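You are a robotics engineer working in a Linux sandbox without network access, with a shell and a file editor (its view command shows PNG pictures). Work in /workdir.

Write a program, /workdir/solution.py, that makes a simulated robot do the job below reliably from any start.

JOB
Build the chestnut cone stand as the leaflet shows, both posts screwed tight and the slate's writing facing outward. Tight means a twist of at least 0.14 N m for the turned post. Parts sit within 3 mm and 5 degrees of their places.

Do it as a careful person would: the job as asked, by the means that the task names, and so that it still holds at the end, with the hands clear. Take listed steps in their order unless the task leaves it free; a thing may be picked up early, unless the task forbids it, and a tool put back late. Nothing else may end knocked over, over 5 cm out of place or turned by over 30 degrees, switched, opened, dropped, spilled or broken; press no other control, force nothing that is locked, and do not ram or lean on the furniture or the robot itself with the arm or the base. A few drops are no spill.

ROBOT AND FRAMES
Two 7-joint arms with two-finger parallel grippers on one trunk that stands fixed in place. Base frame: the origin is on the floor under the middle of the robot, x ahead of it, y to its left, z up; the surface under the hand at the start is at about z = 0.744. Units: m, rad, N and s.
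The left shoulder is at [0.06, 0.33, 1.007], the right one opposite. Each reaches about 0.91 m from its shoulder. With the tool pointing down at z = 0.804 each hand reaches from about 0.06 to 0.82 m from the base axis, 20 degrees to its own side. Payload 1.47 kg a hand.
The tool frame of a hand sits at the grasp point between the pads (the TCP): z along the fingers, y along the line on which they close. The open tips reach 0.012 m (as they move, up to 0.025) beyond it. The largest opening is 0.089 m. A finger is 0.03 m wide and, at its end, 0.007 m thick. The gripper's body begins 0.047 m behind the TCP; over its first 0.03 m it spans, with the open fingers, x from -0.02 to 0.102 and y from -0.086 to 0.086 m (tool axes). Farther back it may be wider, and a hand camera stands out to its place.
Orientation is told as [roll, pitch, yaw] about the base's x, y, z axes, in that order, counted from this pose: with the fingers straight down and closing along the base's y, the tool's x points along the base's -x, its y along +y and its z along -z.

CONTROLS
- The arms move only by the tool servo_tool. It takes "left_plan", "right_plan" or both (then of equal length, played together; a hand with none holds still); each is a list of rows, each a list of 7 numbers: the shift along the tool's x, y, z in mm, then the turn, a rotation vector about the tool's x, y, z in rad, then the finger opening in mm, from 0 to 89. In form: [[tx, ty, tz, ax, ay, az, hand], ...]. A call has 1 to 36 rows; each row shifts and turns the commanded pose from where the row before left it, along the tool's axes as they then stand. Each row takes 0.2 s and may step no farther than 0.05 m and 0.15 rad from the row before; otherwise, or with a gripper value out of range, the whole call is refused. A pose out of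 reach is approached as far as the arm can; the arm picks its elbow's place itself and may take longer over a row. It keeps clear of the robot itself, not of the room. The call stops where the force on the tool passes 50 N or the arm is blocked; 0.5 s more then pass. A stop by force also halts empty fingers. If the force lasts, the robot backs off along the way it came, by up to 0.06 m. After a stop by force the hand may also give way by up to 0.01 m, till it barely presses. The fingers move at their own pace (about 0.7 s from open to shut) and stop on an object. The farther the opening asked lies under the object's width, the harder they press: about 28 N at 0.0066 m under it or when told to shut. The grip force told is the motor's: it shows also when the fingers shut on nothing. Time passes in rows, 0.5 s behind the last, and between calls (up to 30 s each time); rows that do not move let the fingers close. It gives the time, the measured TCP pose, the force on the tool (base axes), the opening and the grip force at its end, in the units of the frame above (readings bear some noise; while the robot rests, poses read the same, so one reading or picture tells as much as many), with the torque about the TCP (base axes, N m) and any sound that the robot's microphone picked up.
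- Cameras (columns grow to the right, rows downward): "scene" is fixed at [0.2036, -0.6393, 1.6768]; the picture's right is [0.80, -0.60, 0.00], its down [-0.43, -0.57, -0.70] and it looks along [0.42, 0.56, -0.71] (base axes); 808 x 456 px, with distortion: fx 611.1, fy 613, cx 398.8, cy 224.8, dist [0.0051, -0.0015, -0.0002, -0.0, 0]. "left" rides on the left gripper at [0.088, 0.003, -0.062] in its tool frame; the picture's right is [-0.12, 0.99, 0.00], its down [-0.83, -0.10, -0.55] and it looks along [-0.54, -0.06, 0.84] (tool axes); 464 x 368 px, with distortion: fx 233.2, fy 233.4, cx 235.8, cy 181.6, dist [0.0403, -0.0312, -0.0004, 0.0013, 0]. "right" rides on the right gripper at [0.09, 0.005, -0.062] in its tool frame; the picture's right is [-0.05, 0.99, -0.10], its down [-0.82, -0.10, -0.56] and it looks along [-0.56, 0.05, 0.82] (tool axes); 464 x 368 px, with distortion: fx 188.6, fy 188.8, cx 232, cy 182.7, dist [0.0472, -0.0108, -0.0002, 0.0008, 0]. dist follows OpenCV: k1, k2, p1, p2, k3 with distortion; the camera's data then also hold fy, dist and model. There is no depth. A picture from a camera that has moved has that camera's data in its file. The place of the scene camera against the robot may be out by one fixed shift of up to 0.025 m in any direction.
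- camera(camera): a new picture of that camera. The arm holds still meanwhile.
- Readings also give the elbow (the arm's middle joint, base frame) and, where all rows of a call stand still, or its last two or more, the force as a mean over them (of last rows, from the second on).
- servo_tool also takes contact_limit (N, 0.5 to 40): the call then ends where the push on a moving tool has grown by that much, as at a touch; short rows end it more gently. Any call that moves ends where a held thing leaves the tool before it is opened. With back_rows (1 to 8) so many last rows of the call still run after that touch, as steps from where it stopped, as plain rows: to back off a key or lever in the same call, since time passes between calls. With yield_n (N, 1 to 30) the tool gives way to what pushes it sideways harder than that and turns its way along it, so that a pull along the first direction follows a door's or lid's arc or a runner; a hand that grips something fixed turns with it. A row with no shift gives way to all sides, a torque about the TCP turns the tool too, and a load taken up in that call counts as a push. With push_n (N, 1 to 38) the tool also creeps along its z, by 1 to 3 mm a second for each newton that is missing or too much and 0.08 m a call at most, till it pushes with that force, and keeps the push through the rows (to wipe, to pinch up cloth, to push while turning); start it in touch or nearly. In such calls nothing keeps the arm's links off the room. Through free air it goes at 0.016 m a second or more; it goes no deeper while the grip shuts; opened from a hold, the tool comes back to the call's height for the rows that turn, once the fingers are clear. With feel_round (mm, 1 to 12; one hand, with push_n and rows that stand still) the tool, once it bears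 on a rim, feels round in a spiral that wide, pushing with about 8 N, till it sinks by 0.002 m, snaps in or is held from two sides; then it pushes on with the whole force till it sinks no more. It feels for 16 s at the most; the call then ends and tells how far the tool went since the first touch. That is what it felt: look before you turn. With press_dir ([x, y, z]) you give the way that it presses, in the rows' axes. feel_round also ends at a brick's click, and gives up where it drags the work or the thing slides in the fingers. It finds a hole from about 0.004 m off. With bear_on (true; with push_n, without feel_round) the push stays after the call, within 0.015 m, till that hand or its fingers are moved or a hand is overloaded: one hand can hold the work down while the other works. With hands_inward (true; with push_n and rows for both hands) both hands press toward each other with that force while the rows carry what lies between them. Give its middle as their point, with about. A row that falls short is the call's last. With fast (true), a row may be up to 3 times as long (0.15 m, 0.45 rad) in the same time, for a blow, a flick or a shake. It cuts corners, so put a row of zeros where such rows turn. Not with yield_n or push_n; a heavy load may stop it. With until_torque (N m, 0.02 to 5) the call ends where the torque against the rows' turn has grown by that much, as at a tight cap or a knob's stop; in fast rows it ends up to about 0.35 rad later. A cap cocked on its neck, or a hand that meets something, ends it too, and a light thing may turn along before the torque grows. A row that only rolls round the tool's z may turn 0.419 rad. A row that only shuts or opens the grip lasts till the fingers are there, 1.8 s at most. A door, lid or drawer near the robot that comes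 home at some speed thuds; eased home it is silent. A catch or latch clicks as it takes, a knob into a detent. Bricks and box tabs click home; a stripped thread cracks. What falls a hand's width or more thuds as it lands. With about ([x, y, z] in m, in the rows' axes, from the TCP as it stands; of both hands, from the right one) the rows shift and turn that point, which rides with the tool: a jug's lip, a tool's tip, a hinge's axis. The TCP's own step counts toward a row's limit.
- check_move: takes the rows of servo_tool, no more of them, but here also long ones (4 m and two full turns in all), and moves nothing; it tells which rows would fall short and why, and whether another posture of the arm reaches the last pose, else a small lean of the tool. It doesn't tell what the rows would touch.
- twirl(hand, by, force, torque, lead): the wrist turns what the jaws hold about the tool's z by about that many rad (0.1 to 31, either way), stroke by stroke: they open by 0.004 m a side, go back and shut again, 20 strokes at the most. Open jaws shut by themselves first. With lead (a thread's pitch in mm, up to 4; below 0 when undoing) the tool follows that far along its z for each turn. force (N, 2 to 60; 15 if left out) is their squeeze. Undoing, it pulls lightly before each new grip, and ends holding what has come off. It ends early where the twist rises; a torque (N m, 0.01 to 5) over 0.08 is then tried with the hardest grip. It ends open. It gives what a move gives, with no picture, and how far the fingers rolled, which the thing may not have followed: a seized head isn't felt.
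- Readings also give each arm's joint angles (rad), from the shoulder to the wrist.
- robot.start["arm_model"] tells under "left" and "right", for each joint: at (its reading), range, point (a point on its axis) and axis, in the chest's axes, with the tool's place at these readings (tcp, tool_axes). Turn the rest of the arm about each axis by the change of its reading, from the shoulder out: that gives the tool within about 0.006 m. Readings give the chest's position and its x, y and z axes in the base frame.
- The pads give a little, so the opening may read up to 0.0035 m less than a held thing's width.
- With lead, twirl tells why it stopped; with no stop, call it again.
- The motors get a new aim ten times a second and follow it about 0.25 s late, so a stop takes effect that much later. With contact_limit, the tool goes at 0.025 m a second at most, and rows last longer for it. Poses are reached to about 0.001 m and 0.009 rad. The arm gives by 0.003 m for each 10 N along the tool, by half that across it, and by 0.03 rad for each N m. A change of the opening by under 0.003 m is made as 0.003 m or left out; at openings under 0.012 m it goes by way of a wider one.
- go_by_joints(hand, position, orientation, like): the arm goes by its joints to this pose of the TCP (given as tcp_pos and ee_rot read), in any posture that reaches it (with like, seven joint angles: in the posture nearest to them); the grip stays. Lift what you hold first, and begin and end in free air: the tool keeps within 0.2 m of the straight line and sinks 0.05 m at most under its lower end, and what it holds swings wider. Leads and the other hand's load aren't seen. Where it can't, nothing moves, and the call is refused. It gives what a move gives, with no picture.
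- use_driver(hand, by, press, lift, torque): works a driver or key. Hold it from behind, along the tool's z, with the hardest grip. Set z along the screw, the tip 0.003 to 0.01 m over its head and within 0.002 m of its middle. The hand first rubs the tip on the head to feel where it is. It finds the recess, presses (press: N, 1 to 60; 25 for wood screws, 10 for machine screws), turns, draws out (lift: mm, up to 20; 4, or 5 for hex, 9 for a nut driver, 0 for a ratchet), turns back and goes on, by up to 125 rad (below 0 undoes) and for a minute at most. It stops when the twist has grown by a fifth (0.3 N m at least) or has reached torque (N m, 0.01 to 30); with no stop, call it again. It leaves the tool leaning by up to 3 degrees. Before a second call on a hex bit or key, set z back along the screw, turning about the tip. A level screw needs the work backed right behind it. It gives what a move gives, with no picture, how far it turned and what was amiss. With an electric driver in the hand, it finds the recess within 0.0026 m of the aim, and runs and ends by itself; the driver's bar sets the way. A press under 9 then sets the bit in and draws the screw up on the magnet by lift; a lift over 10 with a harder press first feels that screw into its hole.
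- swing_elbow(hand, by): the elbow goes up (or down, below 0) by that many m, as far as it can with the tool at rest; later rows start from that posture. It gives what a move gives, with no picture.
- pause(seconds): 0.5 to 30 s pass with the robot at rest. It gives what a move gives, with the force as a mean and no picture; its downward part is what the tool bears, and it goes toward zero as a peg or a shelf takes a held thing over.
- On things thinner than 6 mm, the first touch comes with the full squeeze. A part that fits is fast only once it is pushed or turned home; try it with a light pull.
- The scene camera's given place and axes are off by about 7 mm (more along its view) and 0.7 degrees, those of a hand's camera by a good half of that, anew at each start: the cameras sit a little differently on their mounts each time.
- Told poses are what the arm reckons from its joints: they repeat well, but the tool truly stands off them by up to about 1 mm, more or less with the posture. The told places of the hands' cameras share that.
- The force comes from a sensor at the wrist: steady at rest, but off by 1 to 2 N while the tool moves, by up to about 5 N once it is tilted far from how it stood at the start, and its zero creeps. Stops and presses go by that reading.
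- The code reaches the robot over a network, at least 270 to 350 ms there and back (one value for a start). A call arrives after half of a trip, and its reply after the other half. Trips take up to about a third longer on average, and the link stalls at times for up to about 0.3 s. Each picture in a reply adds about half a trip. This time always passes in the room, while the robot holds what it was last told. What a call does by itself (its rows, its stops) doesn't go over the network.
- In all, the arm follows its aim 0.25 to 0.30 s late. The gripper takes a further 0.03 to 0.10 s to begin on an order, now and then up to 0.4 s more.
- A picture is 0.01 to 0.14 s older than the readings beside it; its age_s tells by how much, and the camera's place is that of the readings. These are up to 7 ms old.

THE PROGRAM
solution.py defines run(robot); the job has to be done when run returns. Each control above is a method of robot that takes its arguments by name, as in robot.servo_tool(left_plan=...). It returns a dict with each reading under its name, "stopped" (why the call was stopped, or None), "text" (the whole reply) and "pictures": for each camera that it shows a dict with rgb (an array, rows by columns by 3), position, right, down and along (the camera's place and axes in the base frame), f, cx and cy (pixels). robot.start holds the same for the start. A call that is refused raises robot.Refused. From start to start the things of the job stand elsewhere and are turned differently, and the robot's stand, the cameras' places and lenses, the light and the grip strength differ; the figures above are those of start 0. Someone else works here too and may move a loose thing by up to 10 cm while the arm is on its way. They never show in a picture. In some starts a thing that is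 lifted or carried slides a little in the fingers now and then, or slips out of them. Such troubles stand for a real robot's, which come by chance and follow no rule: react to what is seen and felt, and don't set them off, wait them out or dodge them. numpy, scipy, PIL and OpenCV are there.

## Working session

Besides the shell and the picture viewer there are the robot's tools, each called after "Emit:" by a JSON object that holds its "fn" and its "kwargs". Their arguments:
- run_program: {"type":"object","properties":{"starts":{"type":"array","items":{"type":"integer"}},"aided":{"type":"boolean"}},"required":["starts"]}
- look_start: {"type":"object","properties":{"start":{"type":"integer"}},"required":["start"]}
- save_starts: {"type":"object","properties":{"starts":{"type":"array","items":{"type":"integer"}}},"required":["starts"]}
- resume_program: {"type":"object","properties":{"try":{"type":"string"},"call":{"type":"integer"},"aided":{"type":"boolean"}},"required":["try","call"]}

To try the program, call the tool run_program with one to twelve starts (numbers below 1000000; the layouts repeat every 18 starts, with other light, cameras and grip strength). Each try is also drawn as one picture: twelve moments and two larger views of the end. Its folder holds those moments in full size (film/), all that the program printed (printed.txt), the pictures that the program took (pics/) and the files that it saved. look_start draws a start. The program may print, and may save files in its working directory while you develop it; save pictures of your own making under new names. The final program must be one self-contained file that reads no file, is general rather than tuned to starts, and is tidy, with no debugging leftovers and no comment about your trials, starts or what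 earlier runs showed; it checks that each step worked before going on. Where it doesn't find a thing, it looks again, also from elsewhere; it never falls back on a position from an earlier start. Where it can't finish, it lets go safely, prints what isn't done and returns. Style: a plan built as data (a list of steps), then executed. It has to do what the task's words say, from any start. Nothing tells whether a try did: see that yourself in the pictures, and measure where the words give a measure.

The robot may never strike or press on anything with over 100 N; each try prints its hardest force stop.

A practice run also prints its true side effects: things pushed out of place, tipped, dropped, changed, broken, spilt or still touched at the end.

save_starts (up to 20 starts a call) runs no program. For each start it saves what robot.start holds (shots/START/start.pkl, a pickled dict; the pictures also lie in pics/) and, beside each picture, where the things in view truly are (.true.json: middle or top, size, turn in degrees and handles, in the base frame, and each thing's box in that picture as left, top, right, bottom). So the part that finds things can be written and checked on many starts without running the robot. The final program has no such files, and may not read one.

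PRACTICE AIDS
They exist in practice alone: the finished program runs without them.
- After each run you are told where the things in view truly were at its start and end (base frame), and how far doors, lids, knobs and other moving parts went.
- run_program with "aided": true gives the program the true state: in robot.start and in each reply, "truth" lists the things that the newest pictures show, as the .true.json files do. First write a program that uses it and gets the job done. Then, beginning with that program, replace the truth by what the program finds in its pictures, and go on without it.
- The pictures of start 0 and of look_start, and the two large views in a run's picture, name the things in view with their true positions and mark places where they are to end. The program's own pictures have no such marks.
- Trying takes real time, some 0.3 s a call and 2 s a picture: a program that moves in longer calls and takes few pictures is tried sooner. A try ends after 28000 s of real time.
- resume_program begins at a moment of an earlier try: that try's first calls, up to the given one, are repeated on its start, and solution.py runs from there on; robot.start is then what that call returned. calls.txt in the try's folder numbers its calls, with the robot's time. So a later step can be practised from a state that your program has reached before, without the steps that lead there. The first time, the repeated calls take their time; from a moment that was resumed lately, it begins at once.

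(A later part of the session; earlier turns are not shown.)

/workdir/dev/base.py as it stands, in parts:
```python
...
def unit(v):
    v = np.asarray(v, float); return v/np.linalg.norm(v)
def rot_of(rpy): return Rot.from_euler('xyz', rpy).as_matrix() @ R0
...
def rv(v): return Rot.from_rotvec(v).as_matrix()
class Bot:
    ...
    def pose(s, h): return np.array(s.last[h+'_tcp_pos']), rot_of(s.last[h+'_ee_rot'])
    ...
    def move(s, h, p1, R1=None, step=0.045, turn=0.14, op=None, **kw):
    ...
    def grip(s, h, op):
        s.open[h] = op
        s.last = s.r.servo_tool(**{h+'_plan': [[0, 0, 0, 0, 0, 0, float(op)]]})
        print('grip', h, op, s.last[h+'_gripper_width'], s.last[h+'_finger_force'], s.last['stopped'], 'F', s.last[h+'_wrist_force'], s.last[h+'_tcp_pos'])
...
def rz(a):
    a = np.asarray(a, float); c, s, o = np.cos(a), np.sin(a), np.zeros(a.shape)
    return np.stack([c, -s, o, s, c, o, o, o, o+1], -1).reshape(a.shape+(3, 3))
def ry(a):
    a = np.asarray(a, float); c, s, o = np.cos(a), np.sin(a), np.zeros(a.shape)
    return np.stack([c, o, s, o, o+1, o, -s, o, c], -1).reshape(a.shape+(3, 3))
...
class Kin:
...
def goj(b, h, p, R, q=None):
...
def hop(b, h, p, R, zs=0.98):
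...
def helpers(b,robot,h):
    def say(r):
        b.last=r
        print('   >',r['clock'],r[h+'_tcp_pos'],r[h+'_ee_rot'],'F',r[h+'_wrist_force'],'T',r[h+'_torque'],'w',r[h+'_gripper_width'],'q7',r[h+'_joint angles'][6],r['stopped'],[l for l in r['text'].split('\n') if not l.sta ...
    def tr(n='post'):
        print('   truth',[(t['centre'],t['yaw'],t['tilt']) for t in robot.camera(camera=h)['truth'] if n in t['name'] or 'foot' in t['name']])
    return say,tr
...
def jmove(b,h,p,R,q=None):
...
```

Emit:
{"fn": "resume_program", "kwargs": {"try": "009_start16", "call": 44, "aided": true}}

```text
start 16: the program ran to its end; ended at 253 s after 35 calls; force stops 0; side effects: none; picture: runs/010_start16/film.png
truly, at the start (base frame, m): marble foot middle [0.561, -0.006, 0.764], turned 153.0 degrees; holed rail middle [0.867, -0.076, 0.754], turned -103.0 degrees; paper cone middle [0.712, 0.183, 0.764], turned 107.0 degrees; paper cone middle [0.9, -0.354, 0.764], turned 180.0 degrees; paper cone middle [0.674, 0.4, 0.764], turned 112.0 degrees; price slate middle [0.691, 0.29, 0.785], turned 7.0 degrees; turned post middle [0.682, -0.26, 0.761], turned 90.0 degrees; turned post middle [0.594, -0.266, 0.761], turned -160.0 degrees; slate holder middle [0.691, 0.29, 0.756], turned -173.0 degrees
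truly, at the end (base frame, m): marble foot middle [0.508, 0.017, 0.764], turned 152.0 degrees; holed rail middle [0.867, -0.076, 0.754], turned -103.0 degrees; paper cone middle [0.712, 0.183, 0.764], turned 107.0 degrees; paper cone middle [0.9, -0.354, 0.764], turned 180.0 degrees; paper cone middle [0.779, 0.386, 0.764], turned 97.0 degrees; price slate middle [0.691, 0.29, 0.785], turned 7.0 degrees; turned post middle [0.682, -0.26, 0.761], turned 90.0 degrees; turned post middle [0.368, 0.073, 0.827], turned 157.0 degrees; slate holder middle [0.691, 0.29, 0.756], turned -173.0 degrees
0.06, -0.17, -0.1] w 0.0232 q7 0.017 None []
move right [0.369 0.077 0.843] err mm [-2.4 -0.2 -1.7] rad [-0.005  0.002 -0.001] None F [4.7, -2.4, -2.7] w 0.0232 27.5 clk 219.7 real 3.5 []
   > 219.7 [0.3662, 0.077, 0.8417] [-0.002, -0.021, -2.154] F [4.7, -2.4, -2.7] T [-0.19, -0.19, -0.09] w 0.0232 q7 0.059 None []
   truth [([0.505, 0.02, 0.764], 152.0, 0), ([0.682, -0.26, 0.761], 90.0, 91), ([0.366, 0.077, 0.827], 157.0, 0)]
grip right 50 0.0505 0.1 None F [0.0, 0.7, 0.1] [0.3661, 0.0771, 0.8417]
   truth [([0.505, 0.02, 0.764], 152.0, 0), ([0.682, -0.26, 0.761], 90.0, 91), ([0.366, 0.077, 0.827], 157.0, 0)]
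move right [0.422 0.05  0.943] err mm [-1.9  4.   5.3] rad [0.014 0.004 0.01 ] None F [0.1, -0.3, -0.1] w 0.0505 0.1 clk 223.9 real 1.3 []
grip left 70 0.07 0.0 None F [-0.2, 0.2, 0.2] [0.7119, 0.4155, 0.8605]
   truth [([0.508, 0.017, 0.764], 152.0, 0), ([0.712, 0.183, 0.764], 107.0, 80), ([0.9, -0.354, 0.764], 180.0, 80), ([0.773, 0.399, 0.764], 63.0, 80)]
move left [0.725 0.42  0.781] err mm [ 1.9 -1.7  4.3] rad [-0.004 -0.008 -0.004] None F [-1.5, -1.3, 5.2] w 0.0712 2.2 clk 234.3 real 1.8 []
grip left 60 0.0615 0.6 None F [-1.1, 0.0, 3.3] [0.7257, 0.4207, 0.7834]
grip left 57 0.058 0.8 None F [-1.4, 0.2, 3.3] [0.7257, 0.4203, 0.7834]
grip left 54 0.0553 0.0 None F [-0.6, 0.9, 2.8] [0.7255, 0.4214, 0.7831]
grip left 51 0.0525 0.0 None F [-0.7, 0.8, 2.8] [0.7252, 0.4208, 0.7824]
grip left 48 0.0495 0.1 None F [-0.6, 1.0, 2.5] [0.7248, 0.4204, 0.7823]
   truth [([0.508, 0.017, 0.764], 152.0, 0), ([0.712, 0.183, 0.764], 107.0, 80), ([0.9, -0.354, 0.764], 180.0, 80), ([0.768, 0.413, 0.764], -50.0, 80)]
move left [0.725 0.42  0.981] err mm [-0.1 -0.4 -1.8] rad [-0.001  0.003 -0.002] None F [-0.1, 0.5, -0.4] w 0.0485 0.0 clk 243.5 real 2.3 []
   truth [([0.508, 0.017, 0.764], 152.0, 0), ([0.712, 0.183, 0.764], 107.0, 80), ([0.9, -0.354, 0.764], 180.0, 80), ([0.779, 0.386, 0.764], 97.0, 80)]
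jmove [ 1.4  0.5 -0.6] [ 0.135  0.227 -0.199  2.248  1.92   1.356 -2.5  ] [-0.768, 0.305, 0.77, 2.234, 1.81, 1.134, -2.564]
   truth [([0.508, 0.017, 0.764], 152.0, 0), ([0.712, 0.183, 0.764], 107.0, 80), ([0.9, -0.354, 0.764], 180.0, 80), ([0.779, 0.386, 0.764], 97.0, 80)]
grip left 44 0.0445 0.2 None F [-0.1, 0.6, 0.5] [0.6013, 0.1503, 0.9993]
grip left 40 0.0405 0.1 None F [0.0, 0.5, 0.4] [0.6013, 0.1503, 0.9993]
   truth [([0.508, 0.017, 0.764], 152.0, 0), ([0.712, 0.183, 0.764], 107.0, 80), ([0.9, -0.354, 0.764], 180.0, 80), ([0.779, 0.386, 0.764], 97.0, 80)]
```

```bash
cd /workdir; head -6 runs/010_start16/printed.txt | cut -c1-220; grep -n camera runs/010_start16/calls.txt | tail -7 | tr '\n' ' '; cat dev/base.py > solution.py; cat >> solution.py <<'EOF'
def run(robot):
    b = Bot(robot); S=1.032; Z=0.7484
    h='left'; say,tr=helpers(b,robot,h); b.open[h]=70
    a=rz(np.radians(17))@ry(np.radians(80.3))[:,2]; c=np.array([0.712,0.183,0.764]); g=c+a*0.055*S
    x=a; y=unit(np.cross([0,0,-1],x)); R=np.c_[x,y,np.cross(x,y)]
    p=g-R[:,2]*0.008
    hop(b,h,p-R[:,2]*0.08,R); b.grip(h,70); tr('cone'); b.move(h,p,R,step=0.02)
    for w in (60,57,54,51,48): b.grip(h,w)
    tr('cone'); b.move(h,p+[-0.03,0,0.1],R); tr('cone')
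    b.move(h,p+[-0.1,0,0.2],R)
    x=np.array([0,0,1.]); z=unit([0.5,-1,0]); R1=np.c_[x,np.cross(z,x),z]
    jmove(b,h,[0.6,0.15,1.0],R1); tr('cone')
    for w in (44,40,30): b.grip(h,w)
    tr('cone'); robot.camera(camera='scene')
EOF
```

```text
grip right 0 0.024 28.2 None F [0.1, 0.2, 0.0] [0.4219, 0.0502, 0.8636]
   > 206.8 [0.4219, 0.0502, 0.8636] [-0.005, -0.016, -2.1] F [0.1, 0.2, 0.0] T [-0.02, 0.02, 0.0] w 0.024 q7 -0.126 None []
   > 207.8 [0.422, 0.0503, 0.8636] [-0.003, -0.016, -2.108] F [0.1, 0.3, 0.0] T [-0.04, -0.04, 0.22] w 0.024 q7 -0.113 None []
   > 208.9 [0.422, 0.0502, 0.8635] [-0.005, -0.019, -2.131] F [-0.2, 0.7, -0.3] T [-0.2, -0.12, 0.16] w 0.024 q7 -0.094 None []
   > 210.0 [0.422, 0.0502, 0.8635] [-0.005, -0.015, -2.143] F [-0.1, 0.3, 0.0] T [-0.06, -0.04, 0.24] w 0.024 q7 -0.082 None []
   truth [([0.562, -0.005, 0.764], 153.0, 0), ([0.682, -0.26, 0.761], 90.0, 91), ([0.422, 0.049, 0.827], 157.0, 0)]
58:58 222.3 s camera 64:64 232.3 s camera 71:71 241.3 s camera 73:73 243.9 s camera 75:75 249.4 s camera 78:78 252.5 s camera 79:79 253.0 s camera 
```

Emit:
{"fn": "resume_program", "kwargs": {"try": "010_start16", "call": 64, "aided": true}}

```text
start 16: the program ran to its end; ended at 263 s after 22 calls; force stops 0; side effects: cone broken; cone is still touched; picture: runs/011_start16/film.png
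truly, at the start (base frame, m): marble foot middle [0.561, -0.006, 0.764], turned 153.0 degrees; holed rail middle [0.867, -0.076, 0.754], turned -103.0 degrees; paper cone middle [0.712, 0.183, 0.764], turned 107.0 degrees; paper cone middle [0.9, -0.354, 0.764], turned 180.0 degrees; paper cone middle [0.674, 0.4, 0.764], turned 112.0 degrees; price slate middle [0.691, 0.29, 0.785], turned 7.0 degrees; turned post middle [0.682, -0.26, 0.761], turned 90.0 degrees; turned post middle [0.594, -0.266, 0.761], turned -160.0 degrees; slate holder middle [0.691, 0.29, 0.756], turned -173.0 degrees
truly, at the end (base frame, m): marble foot middle [0.508, 0.017, 0.764], turned 152.0 degrees; holed rail middle [0.867, -0.076, 0.754], turned -103.0 degrees; paper cone middle [0.606, 0.141, 0.945], turned 27.0 degrees; paper cone middle [0.9, -0.354, 0.764], turned 180.0 degrees; paper cone middle [0.773, 0.399, 0.764], turned 63.0 degrees; price slate middle [0.691, 0.29, 0.785], turned 7.0 degrees; turned post middle [0.682, -0.26, 0.761], turned 90.0 degrees; turned post middle [0.368, 0.073, 0.827], turned 157.0 degrees; slate holder middle [0.691, 0.29, 0.756], turned -173.0 degrees
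grip left 70 0.07 0.0 None F [-0.3, 0.3, 0.3] [0.7517, 0.1949, 0.8602]
   truth [([0.508, 0.017, 0.764], 152.0, 0), ([0.712, 0.183, 0.764], 107.0, 80), ([0.9, -0.354, 0.764], 180.0, 80), ([0.773, 0.399, 0.764], 63.0, 80), ([1.076, -0.094, 0.871], -87.0, 0)]
move left [0.764 0.199 0.781] err mm [ 0.1 -0.1 -0.4] rad [-0.004 -0.003  0.006] None F [-0.3, 0.2, 0.0] w 0.07 0.1 clk 240.3 real 1.4 []
grip left 60 0.06 0.1 None F [-0.1, 0.3, 0.2] [0.7639, 0.1986, 0.7813]
grip left 57 0.0568 0.2 None F [-0.2, 0.2, 0.1] [0.7639, 0.1987, 0.7813]
grip left 54 0.0555 3.6 None F [-0.2, 0.2, 0.4] [0.7639, 0.1986, 0.7815]
grip left 51 0.0548 8.4 None F [0.2, 0.1, 0.6] [0.7639, 0.1987, 0.7816]
grip left 48 0.0548 14.8 None F [-0.4, 0.3, 0.6] [0.7639, 0.1987, 0.7817]
   truth [([0.508, 0.017, 0.764], 152.0, 0), ([0.712, 0.183, 0.764], 107.0, 80), ([0.9, -0.354, 0.764], 180.0, 80), ([0.773, 0.399, 0.764], 63.0, 80), ([1.076, -0.094, 0.871], -87.0, 0)]
move left [0.734 0.199 0.881] err mm [ 0.3 -0.1 -1.1] rad [-0.002  0.001  0.004] None F [-0.1, 0.2, 0.3] w 0.0548 15.0 clk 250.1 real 2.9 []
   truth [([0.508, 0.017, 0.764], 152.0, 0), ([0.683, 0.184, 0.862], 107.0, 81), ([0.9, -0.354, 0.764], 180.0, 80), ([0.773, 0.399, 0.764], 63.0, 80), ([1.076, -0.094, 0.871], -87.0, 0)]
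move left [0.664 0.199 0.981] err mm [-0.4  0.  -1.6] rad [ 0.005  0.007 -0.004] None F [-0.1, 0.4, -0.6] w 0.0548 15.4 clk 252.1 real 2.0 []
jmove [1.2 0.5 2.2] [ 0.135  0.227 -0.199  2.248  1.92   1.356 -2.5  ] [-0.408, 0.237, 0.377, 2.238, 1.861, 1.244, -2.532]
   truth [([0.508, 0.017, 0.764], 152.0, 0), ([0.605, 0.143, 0.945], 27.0, 1), ([0.9, -0.354, 0.764], 180.0, 80), ([0.773, 0.399, 0.764], 63.0, 80)]
grip left 44 0.052 20.5 None F [-0.3, 0.4, 0.3] [0.6008, 0.1503, 1.0021]
grip left 40 0.05 22.2 None F [-0.3, 0.5, 0.4] [0.6011, 0.1493, 1.0023]
grip left 30 0.05 22.3 None F [-0.1, 0.5, 0.3] [0.6011, 0.1493, 1.0023]
   truth [([0.508, 0.017, 0.764], 152.0, 0), ([0.606, 0.141, 0.945], 27.0, 1), ([0.9, -0.354, 0.764], 180.0, 80), ([0.773, 0.399, 0.764], 63.0, 80)]
```

```bash
cd /workdir; cat dev/base.py > solution.py; cat >> solution.py <<'EOF'
def tipz(w): return 0.0591+np.sqrt(0.055**2-(w/2-0.009)**2)+0.061-0.1498
def run(robot):
    b = Bot(robot); S=1.032; Z=0.7484; U=np.array([0,0,1.])
    goj(b,'left',[0.35,0.6,1.06],rot_of([0,0,2.0]))
    h='right'; say,tr=helpers(b,robot,h)
    # foot by two cups
    Rf=rz(np.radians(152.76)); g=np.array([.5619,-.0051,.7735])+Rf@np.array([-0.04,0.015,0])*S
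    o=-Rf[:,1]; th=np.radians(40); z=o*np.sin(th)-U*np.cos(th); x=o*np.cos(th)+U*np.sin(th); R=np.c_[x,np.cross(z,x),z]
    w=0.08*S-0.006; p=g+x*0.015-z*tipz(w)
    b.grip(h,w*1000); hop(b,h,p+U*0.03,R); say(b.move(h,p-U*0.014,R,step=0.002,contact_limit=2)); print('depth',(p-b.pose(h)[0])*1000)
    p=b.pose(h)[0]+U*0.001; tr('xx'); say(b.move(h,p+[-0.04,0,0],R,step=0.005)); tr('xx'); b.move(h,b.pose(h)[0]+U*0.05,R)
    # rail by the web
    Rr=rz(np.radians(-103.48)); g=np.array([.8671,-.0757,Z])+Rr[:,0]*0.04*S
    o=Rr[:,1]; th=np.radians(42); z=o*np.sin(th)-U*np.cos(th); x=o*np.cos(th)+U*np.sin(th); R=np.c_[x,np.cross(z,x),z]
    p=g+x*0.015-z*tipz(0.04)
    b.grip(h,56); hop(b,h,p+U*0.03,R); tr('rail'); say(b.move(h,p-U*0.006,R,step=0.002,contact_limit=2)); print('depth',(p-b.pose(h)[0])*1000)
    b.move(h,b.pose(h)[0]+U*0.0025,R); b.grip(h,0); tr('rail'); p=b.pose(h)[0]
    say(b.move(h,p+U*0.015,R,step=0.005)); tr('rail')
    d=R.T@U*12
    say(robot.servo_tool(right_plan=[list(map(float,d*k))+[0,0,0,0] for k in (1,-1)*6])); tr('rail')
    say(robot.pause(seconds=10)); tr('rail')
    b.move(h,p,R,step=0.005); b.grip(h,56); b.move(h,p+U*0.04,R)
    # far cone
    a=rz(np.radians(90))@ry(np.radians(80.3))[:,2]; c=np.array([0.9,-0.354,0.764]); g=c+a*0.058*S
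    y=unit(np.cross(-U,a)); R=rv(-a*np.radians(35))@np.c_[a,y,np.cross(a,y)]
    p=g-R[:,2]*(tipz(0.056)-0.008)
    b.grip(h,66); hop(b,h,p-R[:,2]*0.06,R); tr('paper'); say(b.move(h,p,R,step=0.005,contact_limit=3))
    for w in (57,53): b.grip(h,w)
    tr('paper'); b.move(h,p-R[:,2]*0.08,R); tr('paper'); say(robot.pause(seconds=10)); tr('paper')
EOF
```

```text
(no output)
```

Emit:
{"fn": "run_program", "kwargs": {"starts": [16], "aided": true}}

```text
start 16: the program ran to its end; ended at 88 s after 40 calls; force stops 0; side effects: cone is still touched; picture: runs/012_start16/film.png
truly, at the start (base frame, m): marble foot middle [0.561, -0.006, 0.764], turned 153.0 degrees; holed rail middle [0.867, -0.076, 0.754], turned -103.0 degrees; paper cone middle [0.712, 0.183, 0.764], turned 107.0 degrees; paper cone middle [0.9, -0.354, 0.764], turned 180.0 degrees; paper cone middle [0.674, 0.4, 0.764], turned 112.0 degrees; price slate middle [0.691, 0.29, 0.785], turned 7.0 degrees; turned post middle [0.682, -0.26, 0.761], turned 90.0 degrees; turned post middle [0.594, -0.266, 0.761], turned -160.0 degrees; slate holder middle [0.691, 0.29, 0.756], turned -173.0 degrees
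truly, at the end (base frame, m): marble foot middle [0.559, -0.006, 0.764], turned 153.0 degrees; holed rail middle [0.872, -0.071, 0.754], turned -104.0 degrees; paper cone middle [0.712, 0.183, 0.764], turned 107.0 degrees; paper cone middle [0.856, -0.364, 0.826], turned -180.0 degrees; paper cone middle [0.674, 0.4, 0.764], turned 112.0 degrees; price slate middle [0.691, 0.29, 0.785], turned 7.0 degrees; turned post middle [0.682, -0.26, 0.761], turned 90.0 degrees; turned post middle [0.594, -0.266, 0.761], turned -160.0 degrees; cone stand leaflet middle [1.076, -0.094, 0.871], turned -87.0 degrees
913] F [-0.1, 0.2, 0.6] T [0.0, 0.06, 0.0] w 0.0 q7 1.033 stopped in row 12 (right hand): the held thing left the tool; the commanded pose is now the measured one []
   truth [([0.559, -0.006, 0.764], 153.0, 0), ([0.869, -0.072, 0.754], -104.0, 0)]
   > 52.9 [0.8512, -0.1151, 0.7897] [0.004, 0.726, 2.913] F [-0.1, -0.1, 0.2] T [0.02, 0.03, 0.03] w 0.0 q7 1.033 None []
   truth [([0.559, -0.006, 0.764], 153.0, 0), ([0.869, -0.072, 0.754], -104.0, 0)]
move right [ 0.853 -0.115  0.777] err mm [ 1.7  1.3 11.4] rad [ 0.003 -0.008 -0.001] None F [-3.5, -0.8, 9.7] w 0.0 21.8 clk 54.9 real 3.0 []
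grip right 56 0.0555 0.0 None F [0.0, 0.3, -0.3] [0.8551, -0.1142, 0.7884]
move right [ 0.853 -0.115  0.817] err mm [ -1.9  -0.5 -13. ] rad [-0.003  0.011 -0.001] None F [-0.3, 0.2, -0.9] w 0.0555 0.0 clk 57.9 real 0.7 []
grip right 66 0.066 0.1 None F [0.2, 0.1, -0.1] [0.8517, -0.1157, 0.8057]
   truth [([0.559, -0.006, 0.764], 153.0, 0), ([0.712, 0.183, 0.764], 107.0, 80), ([0.9, -0.354, 0.764], 180.0, 80), ([0.674, 0.4, 0.764], 112.0, 80)]
move right [ 0.892 -0.297  0.785] err mm [-1.  -0.6  3.2] rad [-0.     0.002 -0.001] stopped in row 13 (right hand): the force on the tool changed by as much as was asked; the commanded pose now lies on the row's line, as far along as the tool got F [0.4, 0.1, 1.2] w 0.0655 0.1 clk 71.8 real 2.6 []
   > 71.8 [0.891, -0.2975, 0.7885] [0.609, 0.169, -1.572] F [0.4, 0.1, 1.2] T [-0.01, 0.01, 0.01] w 0.0655 q7 -1.644 stopped in row 13 (right hand): the force on the tool changed by as much as was asked; the commanded pose now lies on the row's line, as far along as the tool got []
grip right 57 0.0573 1.9 None F [-0.6, -0.4, 0.6] [0.8906, -0.2973, 0.7875]
grip right 53 0.0568 7.9 None F [-0.4, 0.1, 0.0] [0.8907, -0.2971, 0.7874]
   truth [([0.559, -0.006, 0.764], 153.0, 0), ([0.712, 0.183, 0.764], 107.0, 80), ([0.9, -0.353, 0.764], 180.0, 80), ([0.674, 0.4, 0.764], 112.0, 80)]
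move right [ 0.846 -0.308  0.85 ] err mm [-0.3 -0.   1.2] rad [-0.001 -0.01   0.003] None F [0.2, 0.0, 0.0] w 0.0568 7.9 clk 76.2 real 1.7 []
   truth [([0.559, -0.006, 0.764], 153.0, 0), ([0.712, 0.183, 0.764], 107.0, 80), ([0.856, -0.364, 0.827], -180.0, 80), ([0.674, 0.4, 0.764], 112.0, 80)]
   > 87.7 [0.8457, -0.3079, 0.85] [0.618, 0.17, -1.566] F [0.2, -0.1, 0.2] T [0.0, 0.07, 0.01] w 0.0568 q7 -1.688 None []
   truth [([0.559, -0.006, 0.764], 153.0, 0), ([0.712, 0.183, 0.764], 107.0, 80), ([0.856, -0.364, 0.826], -180.0, 80), ([0.674, 0.4, 0.764], 112.0, 80)]
```

```bash
cd /workdir; d=$(ls -d runs/* | tail -1); grep -v '^move' $d/printed.txt | cut -c1-200 | head -24
```

```text
grip right 76.56 0.0767 0.0 None F [-0.1, -0.1, 0.4] [0.4386, -0.1479, 1.0662]
   > 13.3 [0.5924, -0.0367, 0.789] [-0.004, 0.698, -2.045] F [-0.7, -0.2, 0.6] T [-0.02, -0.01, -0.03] w 0.0767 q7 -1.984 stopped in row 21 (right hand): the force on the tool changed by as much as wa
depth [-0.584 -0.476  7.056]
   truth [([0.561, -0.006, 0.764], 153.0, 0)]
   > 17.1 [0.5546, -0.035, 0.796] [0.009, 0.705, -2.046] F [1.9, 0.8, 8.0] T [0.09, 0.11, 0.02] w 0.0772 q7 -2.115 None []
   truth [([0.559, -0.006, 0.764], 153.0, 0)]
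grip right 56 0.0565 0.1 None F [-0.1, -0.2, -0.3] [0.552, -0.0362, 0.8399]
   truth [([0.559, -0.006, 0.764], 153.0, 0), ([0.867, -0.076, 0.754], -103.0, 0)]
   > 32.1 [0.8532, -0.1141, 0.7743] [0.002, 0.733, 2.906] F [0.3, 0.1, 0.6] T [0.02, 0.08, 0.01] w 0.0565 q7 1.061 stopped in row 18 (right hand): the force on the tool changed by as much as was asked
depth [-0.622 -0.568  2.113]
grip right 0 0.04 28.2 None F [-0.2, -0.1, 0.1] [0.8531, -0.1151, 0.7773]
   truth [([0.559, -0.006, 0.764], 153.0, 0), ([0.867, -0.076, 0.754], -103.0, 0)]
   > 37.5 [0.8523, -0.1149, 0.7917] [-0.002, 0.733, 2.908] F [-0.2, 0.3, -1.6] T [-0.08, 0.0, -0.01] w 0.0395 q7 1.047 None []
   truth [([0.559, -0.006, 0.764], 153.0, 0), ([0.867, -0.076, 0.769], -103.0, 0)]
   > 41.6 [0.8513, -0.115, 0.7902] [0.002, 0.726, 2.913] F [-0.1, 0.2, 0.6] T [0.0, 0.06, 0.0] w 0.0 q7 1.033 stopped in row 12 (right hand): the held thing left the tool; the commanded pose is now th
   truth [([0.559, -0.006, 0.764], 153.0, 0), ([0.869, -0.072, 0.754], -104.0, 0)]
   > 52.9 [0.8512, -0.1151, 0.7897] [0.004, 0.726, 2.913] F [-0.1, -0.1, 0.2] T [0.02, 0.03, 0.03] w 0.0 q7 1.033 None []
   truth [([0.559, -0.006, 0.764], 153.0, 0), ([0.869, -0.072, 0.754], -104.0, 0)]
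grip right 56 0.0555 0.0 None F [0.0, 0.3, -0.3] [0.8551, -0.1142, 0.7884]
grip right 66 0.066 0.1 None F [0.2, 0.1, -0.1] [0.8517, -0.1157, 0.8057]
   truth [([0.559, -0.006, 0.764], 153.0, 0), ([0.712, 0.183, 0.764], 107.0, 80), ([0.9, -0.354, 0.764], 180.0, 80), ([0.674, 0.4, 0.764], 112.0, 80)]
   > 71.8 [0.891, -0.2975, 0.7885] [0.609, 0.169, -1.572] F [0.4, 0.1, 1.2] T [-0.01, 0.01, 0.01] w 0.0655 q7 -1.644 stopped in row 13 (right hand): the force on the tool changed by as much as was ask
grip right 57 0.0573 1.9 None F [-0.6, -0.4, 0.6] [0.8906, -0.2973, 0.7875]
grip right 53 0.0568 7.9 None F [-0.4, 0.1, 0.0] [0.8907, -0.2971, 0.7874]
```

```bash
cd /workdir && ls && ls dev runs shots | head -100 && cat dev/base.py
```

```text
dev
pics
runs
shots
solution.py
start0
dev:
an1.py
an2.py
an3.py
base.py
geo.pkl
geo.py
geo2.py
k0.py
mont.py
truth.py

runs:
002_start0
004_start2
005_start16
006_start16
007_start16
008_start16
009_start16
010_start16
011_start16
012_start16

shots:
0
1
10
11
12
13
14
15
16
17
18
19
2
20
21
22
23
24
25
26
27
28
29
3
30
31
32
33
34
35
36
37
4
5
6
7
8
9
import time, pickle
import numpy as np
from scipy.spatial.transform import Rotation as Rot
R0 = np.diag([-1.0, 1.0, -1.0])
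def unit(v):
    v = np.asarray(v, float); return v/np.linalg.norm(v)
def rot_of(rpy): return Rot.from_euler('xyz', rpy).as_matrix() @ R0
def rpy_of(R): return Rot.from_matrix(R @ R0.T).as_euler('xyz')
def rv(v): return Rot.from_rotvec(v).as_matrix()
class Bot:
    def __init__(s, robot):
        s.r = robot; s.last = robot.start; s.open = {'left': 89., 'right': 89.}
        s.mount = {}
        for h in ('left', 'right'):
            if h in robot.start['pictures']:
                c = robot.start['pictures'][h]; p, R = s.pose(h)
                s.mount[h] = (R.T @ (c['position']-p), R.T @ np.c_[c['right'], c['down'], c['along']])
    def pose(s, h): return np.array(s.last[h+'_tcp_pos']), rot_of(s.last[h+'_ee_rot'])
    def rows(s, h, p1, R1, step=0.045, turn=0.14, op=None):
        p, R = s.pose(h)
        w = Rot.from_matrix(R.T @ R1).as_rotvec()
        n = max(1, int(np.ceil(max(np.linalg.norm(p1-p)/step, np.linalg.norm(w)/turn))))
        if op is not None: s.open[h] = op
        out = []
        for i in range(n):
            Ri = R @ rv(w*i/n)
            out.append([float(x) for x in list(Ri.T @ (p1-p)/n*1000)+list(w/n)+[s.open[h]]])
        return out
    def move(s, h, p1, R1=None, step=0.045, turn=0.14, op=None, **kw):
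        if R1 is None: R1 = s.pose(h)[1]
        p1 = np.asarray(p1, float)
        rows = s.rows(h, p1, R1, step, turn, op)
        for i in range(0, len(rows), 36):
            t = time.time()
            s.last = s.r.servo_tool(**{h+'_plan': rows[i:i+36]}, **kw)
            if s.last['stopped']: break
        p, R = s.pose(h)
        print('move', h, p1.round(4), 'err mm', ((p-p1)*1000).round(1), 'rad', Rot.from_matrix(R @ R1.T).as_rotvec().round(3), s.last['stopped'], 'F', s.last[h+'_wrist_force'], 'w', s.last[h+'_gripper_width'], s.last[h+'_finger_force'], 'clk', s.last['clock'], 'real %.1f' % (time.time()-t), list(s.last['pictures']))
        return s.last
    def grip(s, h, op):
        s.open[h] = op
        s.last = s.r.servo_tool(**{h+'_plan': [[0, 0, 0, 0, 0, 0, float(op)]]})
        print('grip', h, op, s.last[h+'_gripper_width'], s.last[h+'_finger_force'], s.last['stopped'], 'F', s.last[h+'_wrist_force'], s.last[h+'_tcp_pos'])
    def look(s, h, target, dist, R):
        t, C = s.mount[h]
        along = R @ C[:, 2]
        s.move(h, np.asarray(target)-along*dist-R @ t, R)
        return s.snap(h)
    def snap(s, cam):
        t = time.time()
        r = s.r.camera(camera=cam)
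        print('snap', cam, '%.1f' % (time.time()-t))
        return r
def rz(a):
    a = np.asarray(a, float); c, s, o = np.cos(a), np.sin(a), np.zeros(a.shape)
    return np.stack([c, -s, o, s, c, o, o, o, o+1], -1).reshape(a.shape+(3, 3))
def ry(a):
    a = np.asarray(a, float); c, s, o = np.cos(a), np.sin(a), np.zeros(a.shape)
    return np.stack([c, o, s, o, o+1, o, -s, o, c], -1).reshape(a.shape+(3, 3))
def wrap(a): return (a+np.pi) % (2*np.pi)-np.pi
UPPER = np.array([0.0525, 0, 0.293]); FORE = np.array([-0.0775, 0, 0.3425]); HAND = np.array([-0.076, 0, 0.2468])
LIM = np.array([[-3.05433, 3.05433], [-2.02458, 2.05949], [-3.05433, 3.05433], [-0.05236, 3.15905], [-3.05433, 3.05433], [-1.65806, 3.10669], [-3.05433, 3.05433]])
class Kin:
    def __init__(s, h):
        s.S = np.array([0.06, 0.33 if h == 'left' else -0.33, 1.007])
        s.sg = np.array([-1, 1, -1, 1, -1, 1, -1.]) if h == 'left' else np.ones(7)
    def fk(s, q):
        q = np.asarray(q)*s.sg
        R3 = rz(q[..., 0]) @ ry(q[..., 1]) @ rz(q[..., 2]); R4 = R3 @ ry(q[..., 3]); R6 = R4 @ rz(q[..., 4]) @ ry(q[..., 5])
        E = s.S+R3 @ UPPER; W = E+R4 @ FORE
        return W+R6 @ HAND, R6 @ rz(q[..., 6]+np.pi), E, W
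    def ik(s, p, R, n=121):
        q7 = np.linspace(-3.0, 3.0, n)
        R6 = R @ rz(-np.pi-q7)
        v = p-R6 @ HAND-s.S
        a, b = np.linalg.norm(UPPER), np.linalg.norm(FORE)
        c = ((v*v).sum(1)-a*a-b*b)/(2*a*b)
        q4 = np.arccos(np.clip(c, -1, 1))+np.arctan2(UPPER[0], UPPER[2])-np.arctan2(FORE[0], FORE[2])
        v4 = ry(-q4) @ UPPER+FORE
        v6 = np.einsum('nji,nj->ni', R6, v)
        s5 = -v6[:, 1]/v4[:, 0]
        ok = (abs(c) < 1) & (abs(s5) < 1)
        q7, R6, q4, v4, v6 = [np.concatenate([x[ok]]*2) for x in (q7, R6, q4, v4, v6)]
        q5 = wrap(np.r_[np.arcsin(s5[ok]), np.pi-np.arcsin(s5[ok])])
        q6 = wrap(np.arctan2(v4[:, 0]*np.cos(q5), v4[:, 2])-np.arctan2(v6[:, 0], v6[:, 2]))
        R3 = R6 @ (ry(q4) @ rz(q5) @ ry(q6)).swapaxes(1, 2)
        q1 = np.arctan2(R3[:, 1, 2], R3[:, 0, 2]); q2 = np.arccos(np.clip(R3[:, 2, 2], -1, 1)); q3 = np.arctan2(R3[:, 2, 1], -R3[:, 2, 0])
        q = np.r_[np.c_[q1, q2, q3, q4, q5, q6, q7], np.c_[wrap(q1+np.pi), -q2, wrap(q3+np.pi), q4, q5, q6, q7]]*s.sg
        return q[((q > LIM[:, 0]) & (q < LIM[:, 1])).all(1)]
    def best(s, p, R):
        q = s.ik(np.asarray(p), R)
        q = q[q[:,5]>0.1]
        if not len(q): return None
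        c = (q[:, 2])**2+0.3*q[:, 0]**2+0.3*q[:, 4]**2
        return q[np.argmin(c)]
def goj(b, h, p, R, q=None):
    k = Kin(h); p = np.asarray(p, float)
    if q is None: q = k.best(p, R)
    if q is None:
        print('unreachable', p); return False
    try:
        b.last = b.r.go_by_joints(hand=h, position=[float(x) for x in p], orientation=[float(x) for x in rpy_of(R)], like=[float(x) for x in q])
        if b.last['stopped']: print('goj stopped', b.last['stopped'])
        return True
    except b.r.Refused as e:
        print('refused', e); return False
def hop(b, h, p, R, zs=0.98):
    p0, R0_ = b.pose(h); k = Kin(h)
    if k.best(p, R) is None:
        print('unreachable', p); return False
    def up(p, R):
        u = np.array([p[0], p[1], max(p[2], zs)])
        while k.best(u, R) is None: u[:2] += 0.01*unit((k.S-u)[:2])
        return u
    if p0[2] < zs-0.01: goj(b, h, up(p0, R0_), R0_)
    if p[2] < zs-0.01: goj(b, h, up(p, R), R)
    return goj(b, h, p, R)
def view(b, h, target, dist, yaw, pitch):
    R = rot_of([0, pitch, np.radians(yaw)]); t, C = b.mount[h]
    if hop(b, h, np.asarray(target)-R @ C[:, 2]*dist-R @ t+R @ C[:, 1]*dist*0.15, R): return b.r.camera(camera=h)
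def helpers(b,robot,h):
    def say(r):
        b.last=r
        print('   >',r['clock'],r[h+'_tcp_pos'],r[h+'_ee_rot'],'F',r[h+'_wrist_force'],'T',r[h+'_torque'],'w',r[h+'_gripper_width'],'q7',r[h+'_joint angles'][6],r['stopped'],[l for l in r['text'].split('\n') if not l.startswith(('left','right','chest','clock','stopped'))])
    def tr(n='post'):
        print('   truth',[(t['centre'],t['yaw'],t['tilt']) for t in robot.camera(camera=h)['truth'] if n in t['name'] or 'foot' in t['name']])
    return say,tr
np.set_printoptions(precision=3,suppress=True,linewidth=200)

def jmove(b,h,p,R,q=None):
    k=Kin(h); q0=np.array(b.last[h+'_joint angles']); p=np.asarray(p,float)
    if q is None: q=k.best(p,R)
    n=2
    while True:
        P,RR,_,_=k.fk(q0+(q-q0)*np.linspace(0,1,n)[:,None]); P[0],RR[0]=b.pose(h)
        d=np.einsum('nji,nj->ni',RR[:-1],np.diff(P,axis=0)); w=Rot.from_matrix(RR[:-1].swapaxes(1,2)@RR[1:]).as_rotvec()
        if np.linalg.norm(d,axis=1).max()<0.045 and np.linalg.norm(w,axis=1).max()<0.145: break
        n+=1
    rows=np.c_[d*1000,w,np.full(n-1,b.open[h])].tolist()
    for i in range(0,len(rows),36):
        b.last=b.r.servo_tool(**{h+'_plan':rows[i:i+36]})
        if b.last['stopped']: print(b.last['stopped']); break
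    print('jmove',((b.pose(h)[0]-p)*1000).round(1),q,b.last[h+'_joint angles'])
```

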